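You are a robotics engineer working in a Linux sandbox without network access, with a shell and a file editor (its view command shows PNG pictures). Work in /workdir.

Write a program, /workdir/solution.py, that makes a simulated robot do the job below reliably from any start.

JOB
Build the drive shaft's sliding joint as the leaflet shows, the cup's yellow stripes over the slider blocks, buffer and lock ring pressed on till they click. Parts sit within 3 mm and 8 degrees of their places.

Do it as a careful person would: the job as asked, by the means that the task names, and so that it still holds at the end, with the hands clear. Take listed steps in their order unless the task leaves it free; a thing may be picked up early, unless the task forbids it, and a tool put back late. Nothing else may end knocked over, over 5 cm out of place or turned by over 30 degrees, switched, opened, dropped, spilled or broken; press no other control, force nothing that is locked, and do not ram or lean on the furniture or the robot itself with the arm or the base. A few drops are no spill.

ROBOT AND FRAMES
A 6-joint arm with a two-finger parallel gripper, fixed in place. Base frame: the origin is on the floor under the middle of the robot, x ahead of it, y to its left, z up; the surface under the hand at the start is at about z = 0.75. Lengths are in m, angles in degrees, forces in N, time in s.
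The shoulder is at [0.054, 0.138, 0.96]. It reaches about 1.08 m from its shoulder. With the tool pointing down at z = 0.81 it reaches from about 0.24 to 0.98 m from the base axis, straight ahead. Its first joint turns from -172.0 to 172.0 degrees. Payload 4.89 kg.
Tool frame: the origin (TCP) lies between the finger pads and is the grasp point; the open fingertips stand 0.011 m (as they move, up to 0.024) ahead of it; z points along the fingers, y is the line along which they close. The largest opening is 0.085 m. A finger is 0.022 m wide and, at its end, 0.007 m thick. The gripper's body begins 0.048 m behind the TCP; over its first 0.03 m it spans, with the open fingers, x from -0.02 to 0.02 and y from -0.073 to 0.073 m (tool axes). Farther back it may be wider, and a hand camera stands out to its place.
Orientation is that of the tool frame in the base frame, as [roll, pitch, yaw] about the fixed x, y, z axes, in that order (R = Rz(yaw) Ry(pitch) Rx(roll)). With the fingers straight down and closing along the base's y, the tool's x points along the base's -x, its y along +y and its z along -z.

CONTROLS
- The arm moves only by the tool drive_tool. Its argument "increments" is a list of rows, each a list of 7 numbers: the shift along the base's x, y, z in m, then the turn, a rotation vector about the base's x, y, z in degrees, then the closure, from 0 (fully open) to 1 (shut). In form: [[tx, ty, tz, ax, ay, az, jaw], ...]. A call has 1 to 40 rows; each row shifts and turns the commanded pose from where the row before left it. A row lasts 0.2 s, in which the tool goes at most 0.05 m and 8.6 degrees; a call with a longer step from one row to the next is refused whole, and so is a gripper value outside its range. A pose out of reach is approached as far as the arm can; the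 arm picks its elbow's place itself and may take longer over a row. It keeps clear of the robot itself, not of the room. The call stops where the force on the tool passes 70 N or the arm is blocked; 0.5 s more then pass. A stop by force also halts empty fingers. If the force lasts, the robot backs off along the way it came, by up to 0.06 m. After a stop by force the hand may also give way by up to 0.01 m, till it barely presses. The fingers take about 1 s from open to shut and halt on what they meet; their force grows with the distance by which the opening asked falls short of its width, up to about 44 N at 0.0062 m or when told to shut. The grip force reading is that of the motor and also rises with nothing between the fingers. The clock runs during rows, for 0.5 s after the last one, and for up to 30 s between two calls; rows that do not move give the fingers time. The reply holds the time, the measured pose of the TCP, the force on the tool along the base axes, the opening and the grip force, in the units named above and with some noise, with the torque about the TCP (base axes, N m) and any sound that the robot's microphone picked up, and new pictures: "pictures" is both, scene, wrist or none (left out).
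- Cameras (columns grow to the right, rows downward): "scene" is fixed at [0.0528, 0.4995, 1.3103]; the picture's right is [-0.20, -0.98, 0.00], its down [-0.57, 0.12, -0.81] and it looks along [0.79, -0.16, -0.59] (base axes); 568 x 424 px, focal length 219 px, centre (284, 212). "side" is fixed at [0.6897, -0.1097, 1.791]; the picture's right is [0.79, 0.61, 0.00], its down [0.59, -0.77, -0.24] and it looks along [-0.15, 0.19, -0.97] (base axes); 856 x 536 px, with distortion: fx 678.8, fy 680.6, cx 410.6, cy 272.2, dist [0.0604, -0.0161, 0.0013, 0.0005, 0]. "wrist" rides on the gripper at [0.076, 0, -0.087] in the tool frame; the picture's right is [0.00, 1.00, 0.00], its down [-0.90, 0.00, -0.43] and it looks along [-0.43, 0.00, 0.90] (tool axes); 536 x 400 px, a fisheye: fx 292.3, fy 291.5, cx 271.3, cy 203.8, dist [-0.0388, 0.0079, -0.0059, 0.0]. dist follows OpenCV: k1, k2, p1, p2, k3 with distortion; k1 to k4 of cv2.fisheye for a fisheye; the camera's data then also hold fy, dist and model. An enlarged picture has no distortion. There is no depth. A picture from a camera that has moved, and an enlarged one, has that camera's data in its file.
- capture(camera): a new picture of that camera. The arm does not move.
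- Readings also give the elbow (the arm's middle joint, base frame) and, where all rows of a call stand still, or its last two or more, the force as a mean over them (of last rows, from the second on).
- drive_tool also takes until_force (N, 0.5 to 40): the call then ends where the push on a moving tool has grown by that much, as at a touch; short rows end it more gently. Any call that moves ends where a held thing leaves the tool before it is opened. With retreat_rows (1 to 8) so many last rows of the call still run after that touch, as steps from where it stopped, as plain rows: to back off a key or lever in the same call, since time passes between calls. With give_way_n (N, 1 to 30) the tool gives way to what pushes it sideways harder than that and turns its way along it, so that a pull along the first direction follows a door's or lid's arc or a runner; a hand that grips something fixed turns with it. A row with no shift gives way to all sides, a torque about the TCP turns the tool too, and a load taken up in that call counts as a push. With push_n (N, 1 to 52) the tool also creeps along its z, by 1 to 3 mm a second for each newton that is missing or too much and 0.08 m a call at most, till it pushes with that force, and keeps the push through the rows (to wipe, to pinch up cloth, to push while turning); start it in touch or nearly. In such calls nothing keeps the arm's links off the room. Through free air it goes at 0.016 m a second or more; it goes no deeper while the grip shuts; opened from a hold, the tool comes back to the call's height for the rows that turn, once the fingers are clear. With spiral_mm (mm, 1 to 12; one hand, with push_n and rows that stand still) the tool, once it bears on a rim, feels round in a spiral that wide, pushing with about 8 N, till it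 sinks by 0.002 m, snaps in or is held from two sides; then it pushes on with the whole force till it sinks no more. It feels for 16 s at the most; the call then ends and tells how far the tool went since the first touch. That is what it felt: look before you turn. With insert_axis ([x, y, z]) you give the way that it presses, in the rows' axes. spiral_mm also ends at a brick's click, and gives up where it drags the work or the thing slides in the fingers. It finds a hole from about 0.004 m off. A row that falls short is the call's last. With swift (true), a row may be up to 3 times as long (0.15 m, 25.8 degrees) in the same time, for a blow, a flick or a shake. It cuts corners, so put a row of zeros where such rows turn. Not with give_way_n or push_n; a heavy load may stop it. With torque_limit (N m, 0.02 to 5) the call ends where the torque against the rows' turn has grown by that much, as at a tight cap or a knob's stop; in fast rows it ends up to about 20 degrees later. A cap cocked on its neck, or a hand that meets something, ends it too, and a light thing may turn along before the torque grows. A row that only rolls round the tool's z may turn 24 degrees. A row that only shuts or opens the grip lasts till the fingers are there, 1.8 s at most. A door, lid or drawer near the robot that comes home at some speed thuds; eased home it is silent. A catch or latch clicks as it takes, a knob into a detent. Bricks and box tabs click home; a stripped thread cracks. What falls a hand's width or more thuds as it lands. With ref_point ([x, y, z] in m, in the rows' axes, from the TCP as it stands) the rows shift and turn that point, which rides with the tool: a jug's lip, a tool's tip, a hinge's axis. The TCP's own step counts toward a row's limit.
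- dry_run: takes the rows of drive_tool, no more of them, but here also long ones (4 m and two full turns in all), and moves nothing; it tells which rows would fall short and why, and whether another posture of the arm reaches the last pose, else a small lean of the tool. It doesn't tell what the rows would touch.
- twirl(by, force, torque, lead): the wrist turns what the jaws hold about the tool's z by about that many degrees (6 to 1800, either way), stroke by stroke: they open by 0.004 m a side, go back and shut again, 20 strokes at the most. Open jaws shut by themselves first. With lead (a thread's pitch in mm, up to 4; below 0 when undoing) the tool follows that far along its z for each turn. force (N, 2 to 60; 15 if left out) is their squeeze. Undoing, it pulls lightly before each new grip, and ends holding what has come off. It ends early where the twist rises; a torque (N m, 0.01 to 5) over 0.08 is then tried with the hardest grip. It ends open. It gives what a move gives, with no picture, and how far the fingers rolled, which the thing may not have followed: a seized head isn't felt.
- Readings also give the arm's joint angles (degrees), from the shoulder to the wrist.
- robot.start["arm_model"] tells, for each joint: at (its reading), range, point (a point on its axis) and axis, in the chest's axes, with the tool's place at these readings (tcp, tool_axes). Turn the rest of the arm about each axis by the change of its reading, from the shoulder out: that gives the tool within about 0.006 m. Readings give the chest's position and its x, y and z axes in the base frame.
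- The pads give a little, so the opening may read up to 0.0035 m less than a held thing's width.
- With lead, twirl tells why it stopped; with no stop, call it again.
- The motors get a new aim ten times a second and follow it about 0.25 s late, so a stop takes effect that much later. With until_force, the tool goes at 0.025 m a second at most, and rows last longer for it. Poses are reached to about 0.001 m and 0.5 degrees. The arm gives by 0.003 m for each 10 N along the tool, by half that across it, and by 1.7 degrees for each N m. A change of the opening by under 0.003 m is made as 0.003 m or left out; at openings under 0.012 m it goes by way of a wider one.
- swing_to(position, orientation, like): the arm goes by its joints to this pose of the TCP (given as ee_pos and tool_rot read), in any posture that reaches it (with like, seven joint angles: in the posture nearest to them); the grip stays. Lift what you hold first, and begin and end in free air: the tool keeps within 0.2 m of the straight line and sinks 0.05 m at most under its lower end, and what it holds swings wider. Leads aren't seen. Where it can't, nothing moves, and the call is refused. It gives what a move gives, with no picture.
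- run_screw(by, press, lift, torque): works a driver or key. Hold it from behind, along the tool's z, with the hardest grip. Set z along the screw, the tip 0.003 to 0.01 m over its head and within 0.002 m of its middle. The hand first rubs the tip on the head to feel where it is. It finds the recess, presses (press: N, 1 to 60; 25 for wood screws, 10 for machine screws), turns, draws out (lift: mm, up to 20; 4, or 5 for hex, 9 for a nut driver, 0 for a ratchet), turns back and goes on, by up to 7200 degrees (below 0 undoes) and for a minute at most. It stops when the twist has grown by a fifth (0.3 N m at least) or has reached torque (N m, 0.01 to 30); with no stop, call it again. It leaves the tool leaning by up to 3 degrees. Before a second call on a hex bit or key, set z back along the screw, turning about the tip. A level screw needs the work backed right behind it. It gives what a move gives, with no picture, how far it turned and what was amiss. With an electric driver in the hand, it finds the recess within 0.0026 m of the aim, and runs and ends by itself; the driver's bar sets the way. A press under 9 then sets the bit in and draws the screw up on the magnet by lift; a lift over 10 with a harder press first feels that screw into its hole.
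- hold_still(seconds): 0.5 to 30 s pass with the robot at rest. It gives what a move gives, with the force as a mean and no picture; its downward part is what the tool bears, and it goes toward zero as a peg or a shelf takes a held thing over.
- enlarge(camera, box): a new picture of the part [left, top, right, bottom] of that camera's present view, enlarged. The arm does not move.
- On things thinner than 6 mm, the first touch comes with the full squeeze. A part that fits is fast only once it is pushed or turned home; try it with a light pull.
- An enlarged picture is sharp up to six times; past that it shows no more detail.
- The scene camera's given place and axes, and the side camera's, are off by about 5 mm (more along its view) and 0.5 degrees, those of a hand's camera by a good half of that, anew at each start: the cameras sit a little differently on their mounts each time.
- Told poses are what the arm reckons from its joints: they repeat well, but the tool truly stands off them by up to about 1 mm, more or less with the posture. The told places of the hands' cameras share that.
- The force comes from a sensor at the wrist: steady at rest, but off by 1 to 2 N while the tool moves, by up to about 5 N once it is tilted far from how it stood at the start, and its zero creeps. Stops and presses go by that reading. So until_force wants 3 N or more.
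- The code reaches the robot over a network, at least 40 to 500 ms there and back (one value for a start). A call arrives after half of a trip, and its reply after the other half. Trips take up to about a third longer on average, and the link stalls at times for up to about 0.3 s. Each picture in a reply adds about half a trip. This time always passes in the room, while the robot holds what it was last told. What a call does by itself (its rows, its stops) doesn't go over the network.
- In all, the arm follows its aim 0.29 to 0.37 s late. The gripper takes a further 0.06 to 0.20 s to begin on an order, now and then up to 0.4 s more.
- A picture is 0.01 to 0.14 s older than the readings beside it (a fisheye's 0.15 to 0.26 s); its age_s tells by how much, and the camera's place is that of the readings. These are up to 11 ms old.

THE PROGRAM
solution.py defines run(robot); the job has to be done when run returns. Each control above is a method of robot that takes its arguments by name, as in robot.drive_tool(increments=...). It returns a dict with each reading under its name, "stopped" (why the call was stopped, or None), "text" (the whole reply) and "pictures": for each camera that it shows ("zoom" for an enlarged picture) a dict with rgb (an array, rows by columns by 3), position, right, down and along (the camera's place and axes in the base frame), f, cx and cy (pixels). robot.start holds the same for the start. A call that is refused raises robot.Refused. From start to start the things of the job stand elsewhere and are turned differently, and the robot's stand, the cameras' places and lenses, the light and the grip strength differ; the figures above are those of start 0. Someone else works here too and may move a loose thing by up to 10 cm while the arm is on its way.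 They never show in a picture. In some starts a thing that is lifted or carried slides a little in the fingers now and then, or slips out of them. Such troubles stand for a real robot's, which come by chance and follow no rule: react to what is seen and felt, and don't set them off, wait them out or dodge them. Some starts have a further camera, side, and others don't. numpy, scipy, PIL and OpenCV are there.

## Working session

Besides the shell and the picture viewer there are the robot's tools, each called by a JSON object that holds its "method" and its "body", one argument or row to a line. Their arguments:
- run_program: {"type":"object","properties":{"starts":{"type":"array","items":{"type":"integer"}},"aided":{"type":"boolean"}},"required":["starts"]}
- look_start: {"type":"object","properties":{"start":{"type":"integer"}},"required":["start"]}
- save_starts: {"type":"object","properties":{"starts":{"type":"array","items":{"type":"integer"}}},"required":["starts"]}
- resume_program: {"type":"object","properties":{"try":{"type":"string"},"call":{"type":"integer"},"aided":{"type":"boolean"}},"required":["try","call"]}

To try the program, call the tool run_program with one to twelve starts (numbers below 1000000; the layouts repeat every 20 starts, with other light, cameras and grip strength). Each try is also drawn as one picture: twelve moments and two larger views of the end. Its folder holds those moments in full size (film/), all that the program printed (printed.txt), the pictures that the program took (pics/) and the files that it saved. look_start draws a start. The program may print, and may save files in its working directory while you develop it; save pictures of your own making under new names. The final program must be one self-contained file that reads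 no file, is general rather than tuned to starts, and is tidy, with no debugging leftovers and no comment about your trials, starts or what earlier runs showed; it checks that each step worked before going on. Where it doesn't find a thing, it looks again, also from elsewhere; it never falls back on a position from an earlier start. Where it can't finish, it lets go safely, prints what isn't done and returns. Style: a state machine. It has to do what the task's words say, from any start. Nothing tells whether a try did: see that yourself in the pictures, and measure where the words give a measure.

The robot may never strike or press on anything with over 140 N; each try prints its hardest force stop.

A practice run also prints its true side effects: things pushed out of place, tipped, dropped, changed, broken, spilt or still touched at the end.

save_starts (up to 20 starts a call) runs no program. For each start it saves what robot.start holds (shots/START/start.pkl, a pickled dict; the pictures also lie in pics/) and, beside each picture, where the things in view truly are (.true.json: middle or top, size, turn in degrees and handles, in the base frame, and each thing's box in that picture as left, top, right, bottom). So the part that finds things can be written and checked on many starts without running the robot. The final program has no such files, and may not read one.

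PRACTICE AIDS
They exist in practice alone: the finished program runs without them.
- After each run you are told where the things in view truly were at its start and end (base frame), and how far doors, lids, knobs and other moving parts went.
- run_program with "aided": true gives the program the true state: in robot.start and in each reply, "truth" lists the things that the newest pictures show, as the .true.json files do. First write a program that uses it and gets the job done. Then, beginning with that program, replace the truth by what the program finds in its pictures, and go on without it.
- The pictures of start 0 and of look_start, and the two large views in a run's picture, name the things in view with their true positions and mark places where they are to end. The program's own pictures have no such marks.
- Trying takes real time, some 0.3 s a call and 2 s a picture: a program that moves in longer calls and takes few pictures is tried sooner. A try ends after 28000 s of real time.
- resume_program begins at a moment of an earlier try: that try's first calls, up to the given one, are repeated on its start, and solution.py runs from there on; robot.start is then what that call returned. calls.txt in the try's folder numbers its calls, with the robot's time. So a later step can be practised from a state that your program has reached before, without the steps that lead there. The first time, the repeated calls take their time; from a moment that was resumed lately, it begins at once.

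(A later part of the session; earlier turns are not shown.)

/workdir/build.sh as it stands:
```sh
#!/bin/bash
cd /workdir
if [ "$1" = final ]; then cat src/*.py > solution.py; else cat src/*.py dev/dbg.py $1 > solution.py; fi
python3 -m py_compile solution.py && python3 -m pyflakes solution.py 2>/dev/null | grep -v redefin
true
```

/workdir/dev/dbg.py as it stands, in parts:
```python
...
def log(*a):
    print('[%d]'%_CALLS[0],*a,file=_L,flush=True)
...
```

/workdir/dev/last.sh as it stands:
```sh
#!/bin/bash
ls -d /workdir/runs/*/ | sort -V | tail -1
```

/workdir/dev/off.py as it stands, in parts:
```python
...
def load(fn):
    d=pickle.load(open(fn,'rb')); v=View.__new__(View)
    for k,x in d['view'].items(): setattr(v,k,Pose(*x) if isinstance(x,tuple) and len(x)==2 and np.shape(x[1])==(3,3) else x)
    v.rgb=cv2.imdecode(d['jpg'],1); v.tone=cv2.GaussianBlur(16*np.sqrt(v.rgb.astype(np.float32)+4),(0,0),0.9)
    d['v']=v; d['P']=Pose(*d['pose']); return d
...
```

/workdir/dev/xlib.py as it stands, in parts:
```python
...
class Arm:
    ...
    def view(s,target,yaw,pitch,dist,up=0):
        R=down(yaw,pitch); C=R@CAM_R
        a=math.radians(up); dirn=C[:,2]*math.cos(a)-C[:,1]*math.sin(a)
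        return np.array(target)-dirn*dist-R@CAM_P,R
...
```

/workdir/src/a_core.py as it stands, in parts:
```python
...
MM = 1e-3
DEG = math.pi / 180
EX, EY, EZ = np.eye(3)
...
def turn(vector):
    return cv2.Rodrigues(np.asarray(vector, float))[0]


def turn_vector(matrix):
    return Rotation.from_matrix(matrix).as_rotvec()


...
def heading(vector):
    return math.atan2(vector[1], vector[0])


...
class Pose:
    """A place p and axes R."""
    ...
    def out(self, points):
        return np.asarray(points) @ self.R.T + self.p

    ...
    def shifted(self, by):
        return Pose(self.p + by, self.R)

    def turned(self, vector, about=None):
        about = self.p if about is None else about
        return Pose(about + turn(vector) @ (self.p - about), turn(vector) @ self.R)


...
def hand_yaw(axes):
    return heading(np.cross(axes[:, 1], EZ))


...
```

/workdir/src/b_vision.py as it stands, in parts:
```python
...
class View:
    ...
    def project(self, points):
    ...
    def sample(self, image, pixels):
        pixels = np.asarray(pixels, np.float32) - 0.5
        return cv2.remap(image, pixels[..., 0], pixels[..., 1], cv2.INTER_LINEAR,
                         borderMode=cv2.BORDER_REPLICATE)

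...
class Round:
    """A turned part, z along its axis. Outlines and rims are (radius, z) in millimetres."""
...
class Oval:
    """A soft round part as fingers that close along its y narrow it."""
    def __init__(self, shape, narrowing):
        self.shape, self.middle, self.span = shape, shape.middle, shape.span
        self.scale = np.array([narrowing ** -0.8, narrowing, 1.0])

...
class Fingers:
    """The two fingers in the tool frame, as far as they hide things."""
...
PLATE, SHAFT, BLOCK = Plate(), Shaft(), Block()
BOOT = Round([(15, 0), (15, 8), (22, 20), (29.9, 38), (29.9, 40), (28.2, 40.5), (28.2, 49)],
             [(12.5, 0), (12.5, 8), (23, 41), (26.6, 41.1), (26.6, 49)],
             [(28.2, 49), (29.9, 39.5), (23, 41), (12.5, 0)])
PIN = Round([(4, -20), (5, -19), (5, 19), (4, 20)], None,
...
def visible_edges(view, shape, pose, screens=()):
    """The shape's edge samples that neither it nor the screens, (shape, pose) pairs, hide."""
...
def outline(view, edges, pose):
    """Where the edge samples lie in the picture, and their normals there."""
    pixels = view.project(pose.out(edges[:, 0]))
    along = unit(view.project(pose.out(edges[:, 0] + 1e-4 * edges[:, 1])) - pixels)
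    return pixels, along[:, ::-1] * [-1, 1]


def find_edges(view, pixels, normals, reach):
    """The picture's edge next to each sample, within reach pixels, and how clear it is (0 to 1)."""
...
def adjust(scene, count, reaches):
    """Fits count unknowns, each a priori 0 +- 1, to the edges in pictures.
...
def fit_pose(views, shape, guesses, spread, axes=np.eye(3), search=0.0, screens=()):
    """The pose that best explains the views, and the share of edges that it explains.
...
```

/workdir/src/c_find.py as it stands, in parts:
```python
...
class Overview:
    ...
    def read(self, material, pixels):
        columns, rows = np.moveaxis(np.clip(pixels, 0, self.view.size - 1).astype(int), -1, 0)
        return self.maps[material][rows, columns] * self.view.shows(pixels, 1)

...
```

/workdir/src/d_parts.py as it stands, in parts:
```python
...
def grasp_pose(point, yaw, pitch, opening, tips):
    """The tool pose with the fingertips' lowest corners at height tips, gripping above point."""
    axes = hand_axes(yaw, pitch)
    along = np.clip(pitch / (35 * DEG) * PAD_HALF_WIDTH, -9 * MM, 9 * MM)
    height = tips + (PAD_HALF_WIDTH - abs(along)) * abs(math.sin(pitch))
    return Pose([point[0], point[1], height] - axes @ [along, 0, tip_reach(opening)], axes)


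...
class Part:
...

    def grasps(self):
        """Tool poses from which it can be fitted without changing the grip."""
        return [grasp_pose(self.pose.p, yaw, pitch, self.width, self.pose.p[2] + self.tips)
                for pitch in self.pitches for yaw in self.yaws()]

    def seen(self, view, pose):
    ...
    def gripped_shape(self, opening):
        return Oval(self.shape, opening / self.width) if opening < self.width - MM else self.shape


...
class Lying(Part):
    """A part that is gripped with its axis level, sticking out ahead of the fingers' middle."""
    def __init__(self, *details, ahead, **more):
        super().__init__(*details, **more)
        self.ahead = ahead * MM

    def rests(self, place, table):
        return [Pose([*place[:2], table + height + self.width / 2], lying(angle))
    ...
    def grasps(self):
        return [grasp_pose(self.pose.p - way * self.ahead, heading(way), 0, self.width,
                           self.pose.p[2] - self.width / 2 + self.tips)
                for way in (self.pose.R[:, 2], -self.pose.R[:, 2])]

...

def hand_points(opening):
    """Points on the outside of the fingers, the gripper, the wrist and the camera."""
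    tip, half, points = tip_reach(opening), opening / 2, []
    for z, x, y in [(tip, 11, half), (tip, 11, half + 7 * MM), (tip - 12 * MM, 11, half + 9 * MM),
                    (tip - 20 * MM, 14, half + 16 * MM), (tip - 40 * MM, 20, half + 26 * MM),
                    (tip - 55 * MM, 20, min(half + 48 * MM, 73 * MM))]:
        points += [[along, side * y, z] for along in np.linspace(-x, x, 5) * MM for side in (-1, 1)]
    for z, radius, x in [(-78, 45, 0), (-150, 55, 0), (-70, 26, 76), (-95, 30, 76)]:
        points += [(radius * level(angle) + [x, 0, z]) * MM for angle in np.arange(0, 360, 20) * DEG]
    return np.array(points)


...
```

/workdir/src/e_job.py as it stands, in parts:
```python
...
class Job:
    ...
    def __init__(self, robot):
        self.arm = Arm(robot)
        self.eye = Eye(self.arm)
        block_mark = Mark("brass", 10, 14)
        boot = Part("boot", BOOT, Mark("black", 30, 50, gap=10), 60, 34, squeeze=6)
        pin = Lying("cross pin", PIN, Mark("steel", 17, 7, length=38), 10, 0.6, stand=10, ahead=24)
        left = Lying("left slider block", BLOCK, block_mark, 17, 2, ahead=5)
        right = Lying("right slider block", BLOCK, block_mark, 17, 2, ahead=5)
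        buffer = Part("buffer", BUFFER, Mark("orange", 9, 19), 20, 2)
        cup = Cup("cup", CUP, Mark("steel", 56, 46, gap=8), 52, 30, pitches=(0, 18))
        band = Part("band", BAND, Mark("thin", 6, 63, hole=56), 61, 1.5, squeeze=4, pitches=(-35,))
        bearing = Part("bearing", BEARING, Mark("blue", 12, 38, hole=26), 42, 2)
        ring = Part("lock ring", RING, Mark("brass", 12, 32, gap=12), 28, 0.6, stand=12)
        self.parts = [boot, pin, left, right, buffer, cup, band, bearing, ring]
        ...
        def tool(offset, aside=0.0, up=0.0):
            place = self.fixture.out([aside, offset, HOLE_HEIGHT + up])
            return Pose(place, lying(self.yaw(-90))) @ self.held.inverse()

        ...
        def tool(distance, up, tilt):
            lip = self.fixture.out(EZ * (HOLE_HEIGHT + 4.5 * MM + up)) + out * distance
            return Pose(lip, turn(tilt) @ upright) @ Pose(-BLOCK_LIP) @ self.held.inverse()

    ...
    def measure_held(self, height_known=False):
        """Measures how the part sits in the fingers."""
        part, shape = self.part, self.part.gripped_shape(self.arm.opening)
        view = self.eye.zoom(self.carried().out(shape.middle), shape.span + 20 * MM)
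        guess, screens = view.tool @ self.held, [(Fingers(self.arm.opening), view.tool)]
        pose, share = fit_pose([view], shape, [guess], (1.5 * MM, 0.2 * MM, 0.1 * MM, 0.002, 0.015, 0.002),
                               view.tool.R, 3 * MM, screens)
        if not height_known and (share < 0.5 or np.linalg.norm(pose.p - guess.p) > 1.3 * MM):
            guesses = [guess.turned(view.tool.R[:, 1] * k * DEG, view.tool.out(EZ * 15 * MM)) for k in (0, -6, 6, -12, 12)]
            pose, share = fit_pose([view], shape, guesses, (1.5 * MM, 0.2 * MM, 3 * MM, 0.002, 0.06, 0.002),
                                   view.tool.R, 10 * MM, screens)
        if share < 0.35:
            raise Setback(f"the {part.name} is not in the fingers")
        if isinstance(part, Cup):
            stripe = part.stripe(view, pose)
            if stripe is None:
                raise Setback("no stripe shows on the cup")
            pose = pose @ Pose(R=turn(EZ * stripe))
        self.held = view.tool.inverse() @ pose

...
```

View /tmp/m.png

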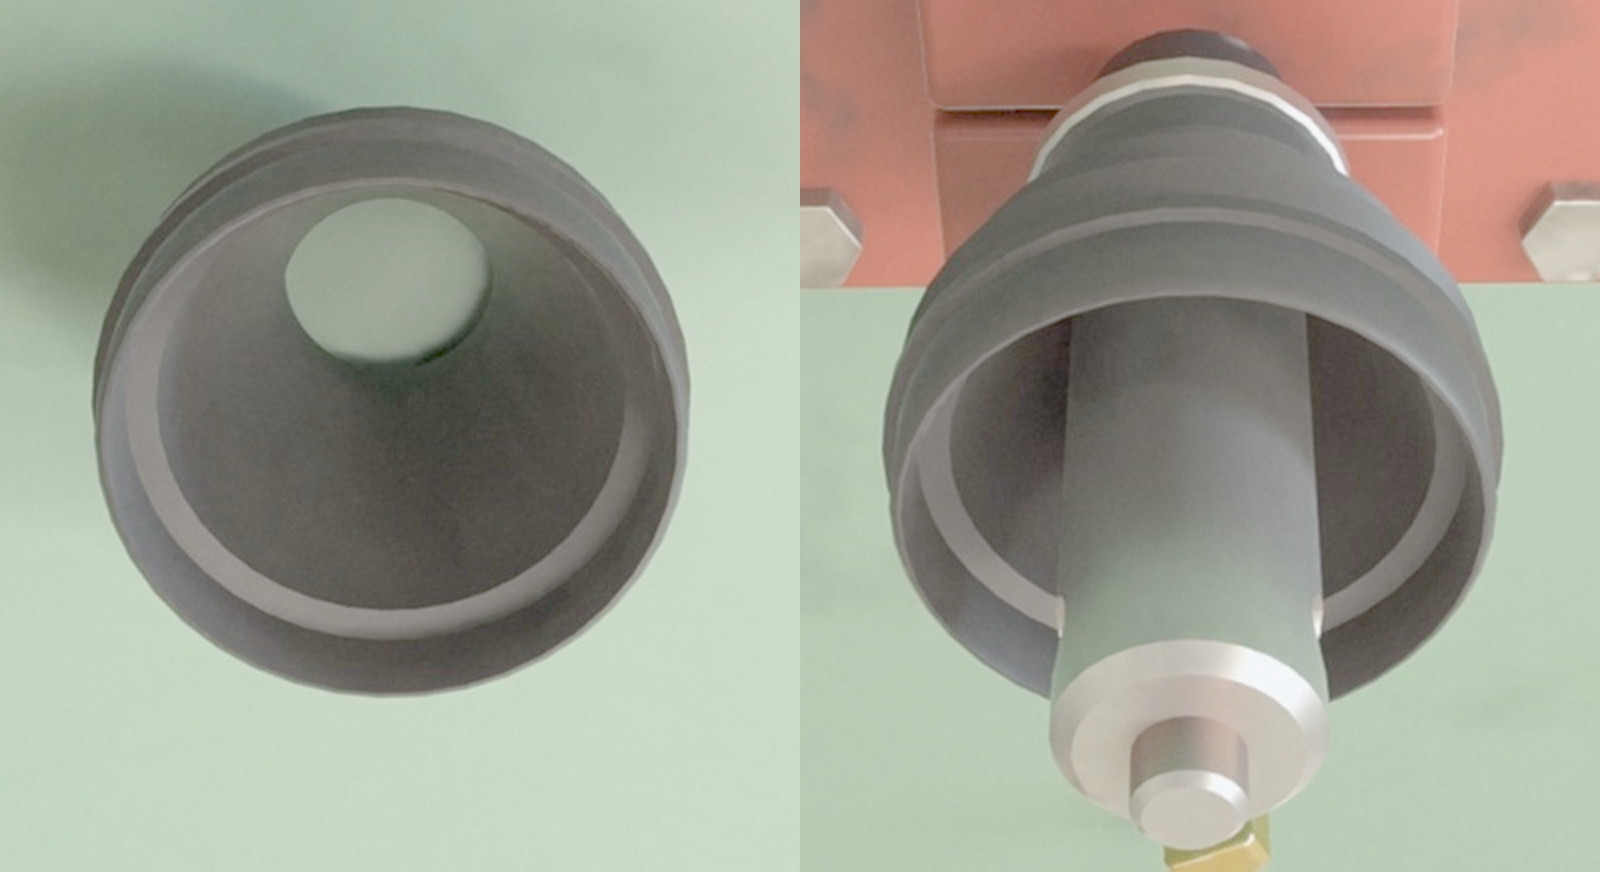

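```bash
cd /workdir && cat > /tmp/a.py <<'E'
exec(open('/workdir/dev/off.py').read())
D='/workdir/runs/021_start0/'
a=load(D+'o012_boot_exam.pkl'); b=load(D+'o013_boot_meas.pkl'); c=load(D+'o016_boot_sits.pkl'); e=load(D+'o002_boot_exam.pkl'); f=load(D+'o015_boot_meas.pkl')
def mk(p):
    return Round([(15, 0), (15, 8), (22, 20), (p[2], 38), (p[2], 40), (27.9, 40.5), (p[0], p[1])],[(p[6], 0), (p[6], 8), (p[4], p[5]), (26.5, p[5]+.1), (p[0]-.6, p[1])],[(p[0],p[1]),(p[2],p[3]),(p[4],p[5]),(p[6],0)])
def sc(S,verbose=False):
    t=0
    for d,P,scr in((a,Pose([.3746,.1388,.75]),[]),(e,Pose([.3746,.1388,.75]),[]),(c,Pose([.5802,.0798,.8055]),[(SHAFT,Pose([.5802,.0798,.75]))])):
        x,sh=adjust(lambda x:[(d['v'],S,P.shifted(x*[1e-3,1e-3,3e-4]),scr)],3,(5,3,2))
        Q=P.shifted(x*[1e-3,1e-3,3e-4]); ed=visible_edges(d['v'],S,Q,scr); px,n=outline(d['v'],ed,Q); tg,cl=find_edges(d['v'],px,n,3)
        t+=np.mean(np.exp(-np.linalg.norm(tg-px,axis=1)**2/2)*(cl>.1))
        if verbose: print(x,sh)
    return t
p=np.array([27.4,49.5,29.9,39.5,23.3,41,12.5]); s=sc(mk(p))
for it in range(3):
    for k in range(7):
        for dlt in (0.4,-0.4,0.2,-0.2):
            q=p.copy(); q[k]+=dlt*(2 if k in(1,3,5) else 1); t=sc(mk(q))
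            if t>s: p,s=q,t
    print(p,s)
S=mk(p); sc(S,True)
for ex in (0,.2,.4,.6):
  for ny in (0,.5,1):
    O=Oval(S,0.0548/0.060); n=(0.0548+ny*1e-3)/0.06; O.scale=np.array([n**-ex,n,1])
    v=b['v']; P=Pose([.3742,.1390,.7905],turn(EZ*hand_yaw(v.tool.R)))
    pose,q=fit_pose([v],O,[P],(1.5*MM,.2*MM,3*MM,.002,.06,.002),v.tool.R,3*MM,[(Fingers(.0548),v.tool)])
    print(ex,ny,round(q,2),(pose.p-P.p)@v.tool.R*1000,turn_vector(pose.R@P.R.T)@v.tool.R/DEG)
E
python3 /tmp/a.py | sed 's/np.float[0-9]*//g'
```

```text
[27.4 50.7 29.5 39.5 23.1 41.  12.9] 1.9577471114765403
[27.  50.7 29.5 39.5 23.1 40.6 12.7] 2.1066577073613026
[26.8 50.7 29.5 39.5 23.1 40.6 12.9] 2.142838845006959
[-0.2  -0.08  0.4 ] [0.7431693989071039]
[-0.22 -0.09  0.75] [0.8631578947368421]
[-1.23  0.52  1.16] [0.7368421052631579]
0 0 0.69 [0.63 0.24 0.28] [-0.   -0.15  0.  ]
0 0.5 0.73 [-0.8   0.22  1.23] [-0.   -1.04  0.  ]
0 1 0.81 [-1.46  0.21  1.76] [ 0.   -1.38  0.  ]
0.2 0 0.61 [1.17 0.25 0.47] [-0.    0.83  0.  ]
0.2 0.5 0.69 [0.29 0.24 1.16] [-0.   0.4  0. ]
0.2 1 0.75 [-1.27  0.21  2.11] [ 0.   -0.67  0.  ]
0.4 0 0.6 [ 3.41  0.22 -0.91] [-0.    2.03  0.  ]
0.4 0.5 0.58 [ 2.73  0.21 -0.33] [-0.01  1.77  0.  ]
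0.4 1 0.61 [1.9  0.21 0.31] [-0.01  1.32  0.  ]
0.6 0 0.54 [-1.76  0.27  2.94] [-0.   -1.89  0.  ]
0.6 0.5 0.51 [-1.6   0.27  2.63] [ 0.01 -1.96  0.  ]
0.6 1 0.53 [-1.24  0.2   2.08] [-0.   -1.97  0.  ]
```

```bash
cd /workdir && python3 - <<'E'
def sub(f,a,b):
    s=open(f).read(); assert s.count(a)==1,(f,a,s.count(a)); open(f,'w').write(s.replace(a,b))
sub('src/b_vision.py','''BOOT = Round([(15, 0), (15, 8), (22, 20), (29.9, 38), (29.9, 40), (28.2, 40.5), (28.2, 49)],
             [(12.5, 0), (12.5, 8), (23, 41), (26.6, 41.1), (26.6, 49)],
             [(28.2, 49), (29.9, 39.5), (23, 41), (12.5, 0)])''','''BOOT = Round([(15, 0), (15, 8), (22, 20), (29.6, 38), (29.6, 40), (27.9, 40.5), (27.3, 49.4)],
             [(12.7, 0), (12.7, 8), (23.2, 40.5), (26.5, 40.6), (26.7, 49.4)],
             [(27.3, 49.4), (29.6, 39), (23.2, 40.5), (12.7, 0)])''')
sub('src/b_vision.py','np.array([narrowing ** -0.8, narrowing, 1.0])','np.array([narrowing ** -0.1, narrowing, 1.0])')
sub('src/d_parts.py','Oval(self.shape, opening / self.width)','Oval(self.shape, (opening + 0.5 * MM) / self.width)')
sub('src/d_parts.py','''    def grasps(self):
        return [grasp_pose(self.pose.p - way * self.ahead, heading(way), 0, self.width,
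                           self.pose.p[2] - self.width / 2 + self.tips)
                for way in (self.pose.R[:, 2], -self.pose.R[:, 2])]
''','''    def grasps(self):
        return [grasp_pose(self.pose.p - way * self.ahead, heading(way), 0, self.width,
                           self.pose.p[2] - self.width / 2 + self.tips)
                for way in np.outer(self.ways, self.pose.R[:, 2])]
''')
sub('src/d_parts.py','''        self.ahead = ahead * MM
''','''        self.ahead = ahead * MM
        self.ways = (1, -1)
''')
sub('src/d_parts.py','''def hand_points(opening):''','''class Pin(Lying):
    """The cross pin. In its wooden cradle, only the end that overhangs can be gripped."""

    def seen(self, view, pose):
        beside = np.array([[x, -2, z] for x in (-13, -9, 9, 13) for z in (15, 17, 19)]) * MM
        wood = []
        for way in (1, -1):
            red, green, _ = view.sample(view.rgb, view.project(pose.out(beside * [1, 1, -way]))[None])[0].T + 1.0
            wood.append(np.mean(np.log(red / green)))
        self.ways = [way for way, amount in zip((1, -1), wood) if amount < min(wood) + 0.1]
        self.pose = pose


def hand_points(opening):''')
sub('src/e_job.py','pin = Lying("cross pin"','pin = Pin("cross pin"')
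sub('src/e_job.py','''        if not height_known and (share < 0.5 or np.linalg.norm(pose.p - guess.p) > 1.3 * MM):
            guesses = [guess.turned(view.tool.R[:, 1] * k * DEG, view.tool.out(EZ * 15 * MM)) for k in (0, -6, 6, -12, 12)]
            pose, share = fit_pose([view], shape, guesses, (1.5 * MM, 0.2 * MM, 3 * MM, 0.002, 0.06, 0.002),
                                   view.tool.R, 10 * MM, screens)
''','''        if not height_known and (share < 0.7 or np.linalg.norm(pose.p - guess.p) > 1.3 * MM):
            pads = view.tool.out(EZ * 15 * MM)
            guesses = [guess.turned(view.tool.R[:, 1] * k * DEG, pads) for k in (0, -6, 6, -12, 12)]
            slid = fit_pose([view], shape, guesses, (1.5 * MM, 0.2 * MM, 3 * MM, 0.002, 0.06, 0.002),
                            view.tool.R, 10 * MM, screens)
            if slid[1] > share + 0.08:
                pose, share = slid
''')
E
cat > dev/sub.py <<'E'
def sub(f,a,b):
    f='/workdir/src/'+f if '/' not in f else f
    s=open(f).read(); assert s.count(a)==1,(f,a,s.count(a)); open(f,'w').write(s.replace(a,b))
E
cat > dev/lg.sh <<'E'
#!/bin/bash
# lg.sh [run number] [from] [to] : short log; with from/to also the drive calls
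if [ -n "$1" ] && [ "$1" != - ]; then d=$(ls -d /workdir/runs/$(printf %03d $1)_*/); else d=$(/workdir/dev/last.sh); fi
if [ -n "$2" ]; then awk -F'[][]' -v a=$2 -v b=${3:-9999} '$2>=a && $2<=b' $d/log.txt | sed 's/the force on the tool changed by as much.*/FORCE/; s/  */ /g' | cut -c1-${W:-175}
else grep -v '  \. ' $d/log.txt | grep -v 'STATE locate' | sed 's/  */ /g' | cut -c1-${W:-175}; fi
E
chmod +x dev/lg.sh; ./build.sh
```

```text
(no output)
```

{"method": "run_program", "body": {
  "starts": [0],
  "aided": true
}}

```text
start 0: the program ran to its end; ended at 708 s after 352 calls; force stops 0; side effects: none; picture: runs/022_start0/film.png
truly, at the start (base frame, m): rubber boot middle [0.375, 0.139, 0.775], turned 18.0 degrees; cross pin middle [0.529, 0.357, 0.765], turned -89.0 degrees; slider block middle [0.638, 0.255, 0.758], turned 17.0 degrees; slider block middle [0.74, 0.083, 0.758], turned -155.0 degrees; striped drive cup middle [0.591, -0.082, 0.79], turned 2.0 degrees; boot band middle [0.645, 0.4, 0.754], turned -159.0 degrees; stub bearing middle [0.461, 0.02, 0.756], turned 88.0 degrees; end buffer middle [0.7, 0.197, 0.756], turned -51.0 degrees; lock ring middle [0.635, -0.2, 0.764], turned -90.0 degrees; drive shaft leaflet middle [0.869, 0.08, 0.883], turned -90.0 degrees
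truly, at the end (base frame, m): rubber boot middle [0.58, 0.08, 0.83], turned -3.0 degrees; cross pin middle [0.58, 0.08, 0.871], turned -89.0 degrees; slider block middle [0.58, 0.096, 0.87], turned -91.0 degrees; slider block middle [0.58, 0.064, 0.87], turned -91.0 degrees; striped drive cup middle [0.58, 0.08, 0.887], turned 90.0 degrees; boot band middle [0.58, 0.08, 0.851], turned 171.0 degrees; stub bearing middle [0.58, 0.08, 0.911], turned 88.0 degrees; end buffer middle [0.58, 0.08, 0.889], turned -72.0 degrees; lock ring middle [0.58, 0.08, 0.919], turned -70.0 degrees; drive shaft leaflet middle [0.869, 0.08, 0.883], turned -90.0 degrees
The sliding joint is assembled.
```

```bash
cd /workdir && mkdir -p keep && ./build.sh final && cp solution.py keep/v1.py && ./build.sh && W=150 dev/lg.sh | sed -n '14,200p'
```

```text
[68] fit o010_ring_exam q 0.18 p [700.3 604.8 751.9] moved [-3.9 -2.1 -0. ] rot [-0. -0. 0.] err [239.3, 584.8, -4.1] yaw 88 tilt 0
[70] fit o011_ring_exam q 0.90 p [ 635. -200.3 764. ] moved [ 2.4 1.5 12.1] rot [-0. -0. -0.] err [-0.0, -0.3, 0.0] yaw -90 tilt 0
[70] STATE pick boot t138 cpu14
[72] fit o012_boot_exam q 0.68 p [374.6 139. 774.4] moved [-0. 0.1 -0.3] rot [0. 0. 0.] err [-0.4, 0.0, -0.6] yaw 18 tilt 0
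[77] fit o013_boot_meas q 0.60 p [374.5 139.2 813.1] moved [-0.7 -0.3 -0. ] rot [ 0. -0.3 0. ] err [-0.5, 0.2, 0.1] yaw 17 tilt 0
[77] fit o014_boot_meas q 0.67 p [375. 139.4 812.8] moved [-1.6 -0.2 0.4] rot [-0. -1.1 0. ] err [-0.0, 0.4, -0.2] yaw 17 tilt 0
[77] STATE seat_part boot t152 cpu15
[79] fit o015_boot_meas q 0.68 p [580.1 80.1 926.4] moved [-0.5 0.1 0. ] rot [-0. -0.7 0. ] err [0.1, 0.1, -0.6] yaw -3 tilt 0
[79] fit o016_boot_meas q 0.67 p [580.2 80.1 926.2] moved [-0.8 0.1 0.3] rot [-0. -0.9 0. ] err [0.2, 0.1, -0.8] yaw -3 tilt 0
[90] STATE check boot t184 cpu15
[92] fit o017_boot_sits q 0.62 p [580. 79.9 831. ] moved [-0.2 0.1 0.8] rot [ 0.2 0.1 -0. ] err [0.0, -0.1, 1.0] yaw -3 tilt 0
[92] TRUTH [('boot', [0, 0, 80], -3.0, 0)]
[92] STATE pick cross pin t187 cpu15
[94] fit o018_pin_exam q 0.86 p [529.5 356.6 764.9] moved [0.1 0.4 0. ] rot [-0. -0. 0.9] err [0.5, -0.4, -0.1] yaw -89 tilt 11
[97] TROUBLE Setback something is in the way at the cross pin
[97] STATE recover cross pin t205 cpu16
[100] fit o019_pin_sits q 0.19 p [577.6 80.1 868. ] moved [-2.6 0.2 -2.6] rot [-0.1 -0. 0.4] err [48.6, -276.9, 103.0] yaw -89 tilt 11
[100] STATE pick cross pin t212 cpu16
[102] fit o020_pin_exam q 0.91 p [529.8 356.4 764.8] moved [ 0.3 -0.2 -0.1] rot [-0. -0. -0.] err [0.8, -0.6, -0.2] yaw -89 tilt 11
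[109] fit o021_pin_meas q 0.72 p [529.8 356.2 804.8] moved [-0.3 0. -0. ] rot [-0. 0.1 -0. ] err [0.8, -0.8, -0.2] yaw -90 tilt 11
[109] STATE insert_pin cross pin t235 cpu17
[111] fit o022_pin_meas q 0.72 p [580.3 118.9 871. ] moved [ 0. -0.1 -0. ] rot [ 0. -0.1 0. ] err [0.3, -0.1, 0.0] yaw -90 tilt 11
[119] STATE check cross pin t255 cpu17
[121] fit o023_pin_sits q 0.81 p [580. 81.2 870.8] moved [-0.2 1.4 0.3] rot [ 0.2 -0. -0. ] err [0.0, -0.8, -0.2] yaw -90 tilt 11
[121] TRUTH [('boot', [0, 0, 80], -3.0, 0), ('pin', [0, 2, 121], -90.0, 11)]
[121] STATE pick left slider block t261 cpu17
[123] fit o024_block_exam q 0.91 p [638.5 255. 758.5] moved [-0.2 -0.2 0. ] rot [-0. -0. 0.3] err [0.5, -0.0, 0.5] yaw 17 tilt 0
[129] fit o025_block_meas q 0.78 p [638.7 254.9 798.4] moved [-0.1 -0. 0. ] rot [-0. -0.1 0. ] err [-0.3, -0.1, 0.4] yaw 17 tilt 0
[129] STATE hang_block left slider block t276 cpu18
[131] fit o026_block_meas q 0.77 p [579. 79.4 905.5] moved [-0.1 -0. 0. ] rot [0. 0.7 0. ] err [-0.0, -0.6, 0.5] yaw -90 tilt 0
[135] fit o027_block_meas q 0.85 p [579.7 79.1 904.7] moved [-0.1 -0. 0. ] rot [ 0. 0.2 -0. ] err [-0.3, 0.1, -0.3] yaw -90 tilt 0
[148] TRUTH [('boot', [0, 0, 80], -3.0, 0), ('pin', [0, 0, 121], -92.0, 11), ('block', [1, 16, 120], -90.0, 0)]
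[148] STATE close_up left slider block t314 cpu18
[155] TRUTH [('boot', [0, 0, 80], -3.0, 0), ('pin', [0, 0, 121], -92.0, 11), ('block', [1, 16, 120], -90.0, 0)]
[155] STATE check left slider block t328 cpu18
[157] fit o028_block_sits q 0.90 p [580.4 95.8 870.8] moved [ 0.2 -0.4 0.2] rot [-0. -0.6 -0.9] err [-0.6, -0.2, 0.8] yaw -90 tilt 0
[157] fit o029_pin_sits q 0.66 p [580. 80.4 870.4] moved [-0.2 -0.8 -0.2] rot [ 0.2 -0. -0.3] err [-0.0, 0.4, -0.6] yaw -92 tilt 11
[157] TRUTH [('boot', [0, 0, 80], -3.0, 0), ('pin', [0, 0, 121], -92.0, 11), ('block', [1, 16, 120], -90.0, 0)]
[157] STATE pick right slider block t332 cpu18
[159] fit o030_block_exam q 0.98 p [740.4 83.1 758.3] moved [-0.3 -0.2 -0.1] rot [ 0. -0. -0.2] err [0.4, 0.1, 0.3] yaw -155 tilt 0
[165] fit o031_block_meas q 0.92 p [740.2 82.9 797.9] moved [-0.1 -0.1 0. ] rot [ 0. -0.1 0. ] err [0.2, -0.1, -0.1] yaw -155 tilt 0
[165] STATE hang_block right slider block t347 cpu19
[167] fit o032_block_meas q 0.88 p [580.1 80.6 905. ] moved [-0.1 0.1 0. ] rot [0. 0.4 0. ] err [0.1, 0.6, -0.0] yaw -90 tilt 0
[171] fit o033_block_meas q 0.87 p [580.3 80.3 904.4] moved [ 0.1 -0.1 0. ] rot [ 0. -0.1 -0. ] err [0.3, 0.3, -0.6] yaw -90 tilt 0
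[182] TRUTH [('boot', [0, 0, 80], -3.0, 0), ('pin', [0, 2, 121], -88.0, 11), ('block', [-1, 18, 120], -86.0, 0), ('block', [1, -16, 120], -90.0, 0)]
[182] STATE close_up right slider block t382 cpu19
[189] TRUTH [('boot', [0, 0, 80], -3.0, 0), ('pin', [0, 0, 121], -88.0, 11), ('block', [0, 16, 120], -90.0, 0), ('block', [1, -16, 120], -90.0, 0)]
[189] STATE check right slider block t396 cpu19
[191] fit o034_block_sits q 0.88 p [580.4 63.1 870.7] moved [ 0.2 -0.5 0.2] rot [-0.1 -0. -0.3] err [-0.6, -0.9, 0.7] yaw -90 tilt 0
[191] fit o035_pin_sits q 0.00 p [580.2 80.4 870.5] moved [0. 0. 0.] rot [0. 0. 0.] err [0.2, 0.4, -0.5] yaw -88 tilt 11
[191] TRUTH [('boot', [0, 0, 80], -3.0, 0), ('pin', [0, 0, 121], -88.0, 11), ('block', [0, 16, 120], -90.0, 0), ('block', [1, -16, 120], -90.0, 0)]
[191] STATE pick buffer t400 cpu19
[193] fit o036_buffer_exam q 0.96 p [700.4 196.8 755.8] moved [-0.1 -0.2 -0. ] rot [ 0. 0. -0.] err [0.4, -0.2, -0.2] yaw -51 tilt 0
[198] fit o037_buffer_meas q 0.54 p [700.4 197.4 795.6] moved [-0. 0.2 0. ] rot [-0. 0.1 -0. ] err [0.4, 0.4, -0.4] yaw -51 tilt 0
[198] fit o038_buffer_meas q 0.90 p [701.9 197.7 793.5] moved [-1.5 -0.1 2.1] rot [-0. 0. -0.] err [1.9, 0.7, -2.5] yaw -51 tilt 0
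[198] STATE seat_part buffer t413 cpu20
[200] fit o039_buffer_meas q 0.56 p [578.9 80.4 907.4] moved [ 0.2 0. -0. ] rot [ 0. 0.2 -0. ] err [1.9, 0.4, -2.6] yaw -71 tilt 0
[200] fit o040_buffer_meas q 0.88 p [578. 80.4 908.9] moved [ 1. 0. -1.5] rot [-0. -0.2 -0. ] err [1.0, 0.4, -1.1] yaw -71 tilt 0
[209] STATE press_home buffer t433 cpu20
[220] STATE check buffer t451 cpu20
[222] fit o041_buffer_sits q 0.96 p [580.2 80. 888.8] moved [-0. 0.1 0.2] rot [ 0.1 0.1 -0. ] err [0.2, -0.0, -0.2] yaw -72 tilt 0
[222] TRUTH [('boot', [0, 0, 80], -3.0, 0), ('pin', [0, 0, 121], -88.0, 11), ('block', [0, 16, 120], -90.0, 0), ('block', [1, -16, 120], -90.0, 0), ('
[222] STATE pick cup t455 cpu20
[224] fit o042_cup_exam q 0.88 p [590.8 -82. 789.9] moved [-0.4 0.2 0. ] rot [ 0. 0. -1.8] err [-0.2, -0.0, -0.1] yaw 2 tilt 0
[229] fit o043_cup_meas q 0.82 p [590.3 -82.1 830.1] moved [-0.1 -0. -0. ] rot [ 0. 0.1 -0. ] err [-0.7, -0.1, 0.1] yaw 2 tilt 0
[229] STATE seat_part cup t469 cpu20
[231] fit o044_cup_meas q 0.92 p [580. 80. 945.7] moved [ 0. 0. -0.] rot [ 0. 0. -0.] err [0.0, 0.0, -0.3] yaw 90 tilt 0
[239] STATE check cup t494 cpu21
[241] fit o045_cup_sits q 0.87 p [580. 80.1 886.8] moved [-0.2 0.2 -0.2] rot [-0. 0. 0.] err [-0.0, 0.1, -0.2] yaw 90 tilt 0
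[241] TRUTH [('boot', [0, 0, 80], -3.0, 0), ('pin', [0, 0, 121], -89.0, 11), ('block', [0, 16, 120], -91.0, 0), ('block', [0, -16, 120], -91.0, 0), ('
[241] STATE pick band t499 cpu21
[243] fit o046_band_exam q 0.88 p [644.9 400. 753.4] moved [-0.3 -0.1 -0.6] rot [-0. 0. 0.] err [-0.1, -0.0, -0.6] yaw -159 tilt 0
[249] fit o047_band_meas q 0.83 p [645.2 399.4 794. ] moved [ 0. -0. -0.1] rot [ 0. -0.5 0. ] err [0.2, 0.4, -1.0] yaw -159 tilt 0
[249] STATE seat_part band t515 cpu21
[251] fit o048_band_meas q 0.79 p [579.8 80.5 942.5] moved [ 0.1 -0.1 -0. ] rot [-0. -0. -0.] err [-0.2, -0.5, -1.5] yaw 171 tilt 0
[261] STATE check band t544 cpu21
[263] fit o049_band_sits q 0.97 p [580.1 79.7 850.3] moved [ 0.1 -0.4 0. ] rot [-0. -0. -0.] err [0.1, -0.3, -0.7] yaw 171 tilt 0
[263] TRUTH [('boot', [0, 0, 80], -3.0, 0), ('pin', [0, 0, 121], -89.0, 11), ('block', [0, 16, 120], -91.0, 0), ('block', [0, -16, 120], -91.0, 0), ('
[263] STATE pick bearing t548 cpu21
[265] fit o050_bearing_exam q 0.99 p [461.4 19.5 755.6] moved [-0.1 0.1 -0.1] rot [-0. 0. 0.] err [0.4, -0.5, -0.4] yaw 88 tilt 0
[270] fit o051_bearing_meas q 0.97 p [461.9 19.2 794.2] moved [-0.7 -0.1 -0. ] rot [ 0. -0.4 -0. ] err [0.9, 0.2, -0.8] yaw 88 tilt 0
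[270] STATE seat_part bearing t561 cpu22
[272] fit o052_bearing_meas q 0.95 p [580.4 80. 944.8] moved [-0. 0. -0.] rot [ 0. -0.1 0. ] err [0.4, -0.0, -0.2] yaw 88 tilt 0
[290] STATE press_home bearing t595 cpu22
[306] STATE check bearing t624 cpu22
[308] fit o053_bearing_sits q 0.92 p [580. 80. 910.9] moved [-0. -0.1 0.3] rot [-0.1 -0.1 -0. ] err [-0.0, 0.0, -0.1] yaw 88 tilt 0
[308] TRUTH [('boot', [0, 0, 80], -3.0, 0), ('pin', [0, 0, 121], -89.0, 11), ('block', [0, 16, 120], -91.0, 0), ('block', [0, -16, 120], -91.0, 0), ('
[308] STATE pick lock ring t627 cpu22
[310] fit o054_ring_exam q 0.91 p [ 635.1 -200. 764. ] moved [ 0.2 0.3 -0. ] rot [0. 0. 0.] err [0.1, 0.0, 0.0] yaw -90 tilt 0
[315] fit o055_ring_meas q 0.90 p [ 634.9 -200.1 803.8] moved [-0.1 -0.1 0. ] rot [-0. 0.3 0. ] err [-0.1, -0.1, -0.2] yaw -90 tilt 0
[315] STATE seat_part lock ring t641 cpu22
[317] fit o056_ring_meas q 0.89 p [580.1 79.8 940.8] moved [ 0. -0. 0.] rot [ 0. 0.2 -0. ] err [0.1, -0.2, -0.2] yaw -70 tilt 0
[325] fit o057_ring_meas q 0.38 p [581.6 79.9 942.2] moved [-1.5 0. -0. ] rot [ 0. 0.4 -0. ] err [1.6, -0.1, 0.2] yaw -71 tilt 12
[325] fit o058_ring_meas q 0.93 p [580.3 79.9 941.9] moved [0.2 0. 0.2] rot [ 0. 12. -0.] err [0.3, -0.1, -0.1] yaw -71 tilt 12
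[335] STATE press_home lock ring t676 cpu23
[349] STATE check lock ring t701 cpu23
[351] fit o059_ring_sits q 0.85 p [579.9 80.2 919.4] moved [-0.1 0.1 0.2] rot [0.1 0.2 0. ] err [-0.1, 0.2, 0.4] yaw -70 tilt 0
[351] TRUTH [('boot', [0, 0, 80], -3.0, 0), ('pin', [0, 0, 121], -89.0, 11), ('block', [0, 16, 120], -91.0, 0), ('block', [0, -16, 120], -91.0, 0), ('
[351] STATE finish t704 cpu23
```

View /workdir/runs/022_start0/film.png

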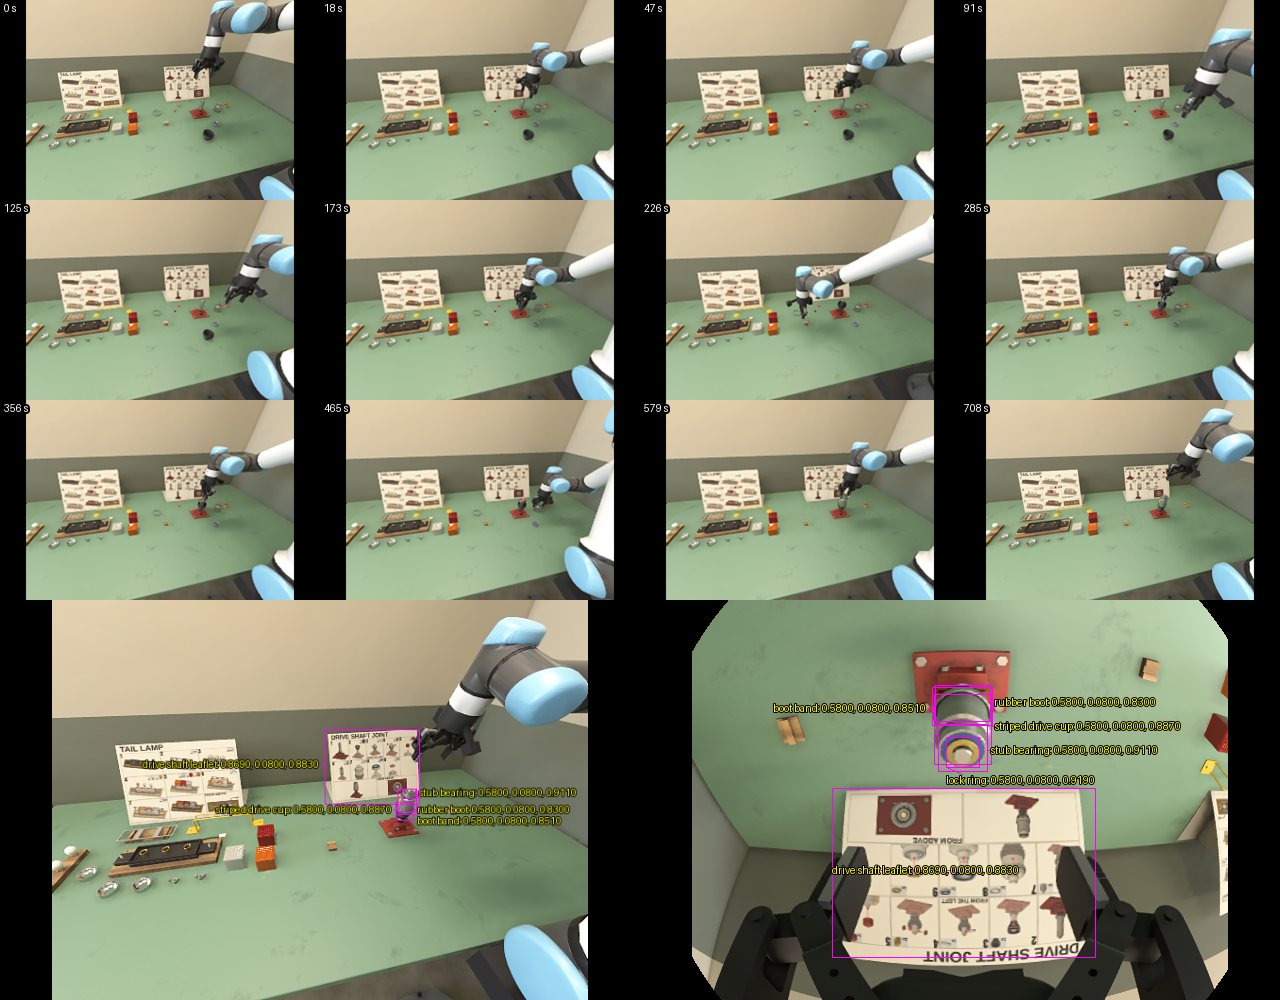

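```bash
cd /workdir && dev/lg.sh - 93 109 | grep -v sits; echo; dev/lg.sh - 198 220 | grep -v fit;  echo; dev/lg.sh - 316 349 | grep -v fit
```

```text
[93] . move<travel<pick [-51.6 300.1 94.5] [-180.0, -0.1, 89.8] F [-0.4 -0.4 0.3] w20.4 g0 
[94] fit o018_pin_exam q 0.86 p [529.5 356.6 764.9] moved [0.1 0.4 0. ] rot [-0. -0. 0.9] err [0.5, -0.4, -0.1] yaw -89 tilt 11
[95] . move<travel<pick [-51.2 252.5 94.7] [-180.0, 0.0, -89.1] F [-0.2 -0.4 0.8] w20.4 g0 
[96] . move<place<pick [-51.1 252.4 60.4] [-180.0, 0.0, -89.1] F [-0.3 -1. 0.6] w20.4 g0 
[97] . feel<pick [-51.2 252.3 37.2] [-180.0, 0.0, -89.1] F [-0.8 -0.7 1.1] w20.4 g0 !! stopped in row 7: FORCE
[97] TROUBLE Setback something is in the way at the cross pin
[97] STATE recover cross pin t205 cpu16
[98] . shift<back_off<recover [-51.5 252.2 77.5] [-180.0, 0.0, -89.1] F [-0.6 -0.5 0.3] w20.4 g0 
[100] STATE locate cross pin t212 cpu16
[100] STATE pick cross pin t212 cpu16
[101] . move<travel<pick [-51.2 253.4 94.7] [-180.0, 0.0, -89.2] F [-0. -0.3 0.4] w19.9 g0 
[102] fit o020_pin_exam q 0.91 p [529.8 356.4 764.8] moved [ 0.3 -0.2 -0.1] rot [-0. -0. -0.] err [0.8, -0.6, -0.2] yaw -89 tilt 11
[103] . move<travel<pick [-51.2 301.8 94.6] [179.9, 0.2, 90.9] F [-0.5 -0.6 0.2] w19.9 g0 
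[104] . move<place<pick [-51. 301.8 60.8] [179.9, 0.2, 90.9] F [-0.6 -0.4 0.3] w19.9 g0 
[105] . shift<place<pick [-51.3 300.9 60.8] [179.9, 0.2, 90.9] F [-0.6 -0.8 0.6] w19.9 g0 
[106] . feel<pick [-51.3 300.5 34.4] [-180.0, 0.2, 90.9] F [-0.9 -0.3 0.9] w19.9 g0 
[107] . grip<pick [-51.3 300.5 34.3] [-180.0, 0.2, 90.9] F [-0.8 -0.4 0.9] w9.7 g44 
[108] . move<pick [-51.2 300.6 74.3] [-180.0, 0.2, 90.9] F [-0.5 -0.7 0.4] w9.7 g44 
[109] fit o021_pin_meas q 0.72 p [529.8 356.2 804.8] moved [-0.3 0. -0. ] rot [-0. 0.1 -0. ] err [0.8, -0.8, -0.2] yaw -90 tilt 11
[109] STATE insert_pin cross pin t235 cpu17

[198] STATE seat_part buffer t413 cpu20
[199] . move<travel<seat_part [ -3.8 0.5 180.2] [179.9, 0.0, 180.0] F [-0.3 -0.7 0.2] w19.5 g39 
[201] . move<place<seat_part [ -2.7 -0.1 170.7] [179.9, -0.1, 180.0] F [-0.5 -0.9 0.6] w19.9 g40 
[202] . shift<place<seat_part [ -1.5 -0.3 170.8] [179.9, -0.1, 180.0] F [-0.9 -1. 0.4] w19.9 g40 
[203] . rest<advance<lower<seat_part [ -1.5 -0.3 170.8] [179.9, -0.1, 180.0] F [-0.9 -1.1 0.4] w19.9 g40 
[204] . feel<advance<lower<seat_part [ -1.1 -0.2 160.5] [179.9, 0.0, 180.0] F [-1.3 -0.6 4.6] w19.9 g40 
[205] . shift<advance<lower<seat_part [ -1. -0.3 160.5] [179.9, 0.1, 180.0] F [-0.9 -0.6 4.5] w19.9 g40 
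[206] . shift<advance<lower<seat_part [ -0.8 -0.2 160.4] [179.9, 0.2, -180.0] F [-1.4 -0.5 11.3] w19.9 g40 
[207] . shift<unload<let_go<seat_part [ -1.4 -0.1 160.6] [179.9, 0.0, -180.0] F [-0. -0.8 3.1] w19.9 g40 
[208] . grip<let_go<seat_part [ -1.3 -0.2 159.6] [179.8, -0.4, 180.0] F [-0.3 -0.8 0.9] w28.3 g0 
[209] . shift<let_go<seat_part [ -1.1 -0.2 180.9] [179.8, -0.4, 180.0] F [-1.3 -1. -0. ] w28.3 g0 
[209] STATE press_home buffer t433 cpu20
[210] . move<travel<press_home [ -1.2 -0.2 185.5] [179.9, 0.1, -171.5] F [-0.9 -1.1 0.5] w28.3 g0 
[211] . grip<press_home [ -1.2 -0.2 185.5] [179.9, 0.1, -171.5] F [-0.8 -1.2 0.4] w1.3 g0 
[212] . move<place<press_home [ -1.1 -0.1 175.8] [179.9, 0.1, -171.5] F [-0.6 -0.7 0.3] w1.3 g0 
[213] . shift<place<press_home [ 0.2 -0.5 175.9] [179.9, 0.1, -171.5] F [-0.7 -0.8 0.3] w1.3 g0 
[214] . rest<advance<lower<press_home [ 0.2 -0.5 175.9] [179.9, 0.1, -171.5] F [-0.8 -0.8 0.4] w1.3 g0 
[215] . feel<advance<lower<press_home [ 0. -0.5 170.2] [179.9, 0.1, -171.5] F [-1. -0.4 0.5] w0.0 g1 !! stopped in row 5: FORCE
[216] . shift<advance<lower<press_home [ 0. -0.6 170.1] [179.9, 0.2, -171.5] F [-1.2 -0.4 3. ] w0.0 g34 
[217] . shift<advance<lower<press_home [ 0.5 -0.6 169.9] [179.9, 0.3, -171.4] F [-1.9 -0.4 9.8] w0.0 g34 
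[218] . shift<advance<lower<press_home [ 0.1 -0.7 168.8] [180.0, 0.3, -171.4] F [-1. -0.6 15. ] w0.0 g34 !! heard: snap
[219] . shift<unload<press_home [ 0.2 -0.6 168.8] [179.9, 0.1, -171.5] F [-0.9 -0.4 3.4] w0.0 g34 
[220] . shift<press_home [ -0.1 -0.4 192.5] [179.9, 0.1, -171.5] F [-1. -0.5 -0.2] w2.1 g0 !! stopped in row 3: the held thing left the tool; the commanded pose is now the mea
[220] STATE check buffer t451 cpu20

[316] . move<travel<seat_part [ -0.5 0. 212.7] [-179.9, 0.7, 179.3] F [-0.9 -1.1 0.7] w27.9 g35 
[318] . move<place<seat_part [ -0.3 0.2 205. ] [-179.9, 0.7, 179.3] F [-0.8 -1. 0.3] w27.9 g35 
[319] . rest<advance<lower<seat_part [ -0.3 0.2 205. ] [-179.9, 0.7, 179.4] F [-0.8 -1. 0.4] w27.9 g36 
[320] . feel<advance<lower<seat_part [ -0.6 0.3 195.7] [180.0, 0.7, 179.3] F [-1.2 -1. -2.6] w27.9 g35 !! stopped in row 6: FORCE
[321] . shift<advance<lower<seat_part [ -0.2 0.2 197.3] [180.0, 0.7, 179.3] F [-1.6 -0.8 2. ] w27.9 g36 
[322] . shift<advance<lower<seat_part [ -0.7 0. 195.7] [-179.9, 0.7, 179.3] F [-1.5 -0.7 5.1] w27.9 g36 
[323] . shift<advance<lower<seat_part [ -0.7 0. 195.7] [-180.0, 0.8, 179.3] F [-3. -0.5 12.2] w27.9 g35 
[324] . move<seat_part [ -0.5 0.1 214.1] [-179.9, 0.7, 179.4] F [-1.1 -0.9 0.1] w27.9 g35 
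[326] . move<place<seat_part [ -5.2 0. 205.7] [179.5, 12.7, 179.6] F [-0.7 -0.5 0.6] w27.9 g36 
[327] . shift<place<seat_part [ -5. 0.1 204.7] [179.5, 12.7, 179.6] F [-0.8 -0.4 0.4] w27.9 g35 
[328] . rest<advance<lower<seat_part [ -5. 0.1 204.7] [179.5, 12.7, 179.6] F [-0.8 -0.4 0.4] w27.9 g35 
[329] . feel<advance<lower<seat_part [ -4.8 0.1 192.5] [179.5, 12.7, 179.6] F [-0.7 -0.9 0.7] w27.9 g35 !! stopped in row 8: FORCE
[330] . shift<advance<lower<seat_part [ -4.8 0.1 192.4] [179.6, 12.7, 179.7] F [-0.7 -0.8 3.1] w27.9 g36 
[331] . shift<advance<lower<seat_part [ -4.9 0.1 192.2] [179.7, 12.8, 179.7] F [-1.6 -0.4 10.1] w27.9 g36 
[332] . shift<advance<lower<seat_part [ -4.9 0.1 192.1] [179.7, 12.8, 179.7] F [-1.9 -0.4 12.5] w27.9 g36 
[333] . shift<unload<let_go<seat_part [ -5.4 0.2 192.4] [179.7, 12.8, 179.7] F [-0.2 -0.9 3.5] w27.9 g35 
[334] . grip<let_go<seat_part [ -5.5 0. 191.6] [179.7, 12.8, 179.7] F [-0.9 -0.8 1.3] w36.3 g0 
[335] . shift<let_go<seat_part [ -5.6 0.2 211.4] [179.7, 12.8, 179.7] F [-1.3 -0.7 0.3] w36.3 g0 
[335] STATE press_home lock ring t676 cpu23
[336] . move<travel<press_home [ -0.5 0.3 215.2] [179.9, 0.2, -171.8] F [-0.9 -0.7 0.7] w36.3 g0 
[337] . grip<press_home [ -0.5 0.3 215.2] [179.9, 0.2, -171.3] F [-0.8 -0.5 0.9] w18.5 g0 
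[338] . move<place<press_home [ -0.7 0. 205.3] [179.9, 0.2, -171.3] F [-0.6 -0.9 0.8] w18.5 g0 
[339] . rest<advance<lower<press_home [ -0.7 0. 205.3] [179.9, 0.2, -171.3] F [-0.7 -0.9 0.9] w18.5 g0 
[340] . feel<advance<lower<press_home [ -0.4 -0.1 196.8] [179.9, 0.2, -171.3] F [-0.5 -1.3 0.7] w18.5 g0 !! stopped in row 7: FORCE
[341] . shift<advance<lower<press_home [ -0.4 -0.1 196.7] [179.9, 0.3, -171.3] F [-0.8 -1.2 2.7] w18.5 g0 
[342] . shift<advance<lower<press_home [ -0.1 -0.2 196.7] [179.9, 0.3, -171.3] F [-1.7 -1.1 9.7] w18.5 g0 
[343] . shift<advance<lower<press_home [ 0. -0.2 196.6] [-180.0, 0.5, -171.3] F [-1.1 -1.3 16.4] w18.5 g0 
[344] . shift<advance<lower<press_home [ 0. -0.2 196.5] [-180.0, 0.6, -171.3] F [-2.1 -1.3 23.4] w18.5 g0 
[345] . shift<advance<lower<press_home [ 0. -0.3 196.4] [-180.0, 0.6, -171.3] F [-3.4 -1.2 30.4] w18.9 g2 
[346] . shift<advance<lower<press_home [ 0. -0.3 196.3] [180.0, 0.7, -171.3] F [-3.9 -1.2 32.6] w18.9 g2 
[347] . shift<advance<lower<press_home [ -0.6 -0.2 195.3] [-180.0, 0.8, -171.3] F [-2.7 -1.4 35.7] w18.9 g2 !! heard: snap
[348] . shift<unload<press_home [ -1.1 -0.3 195.5] [179.9, 0.7, -171.3] F [3.2 0.4 9.6] w18.5 g1 
[349] . shift<press_home [ -2.7 -0.4 216.2] [179.9, 0.2, -171.3] F [-1.3 -1.4 0. ] w18.5 g0 
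[349] STATE check lock ring t701 cpu23
```

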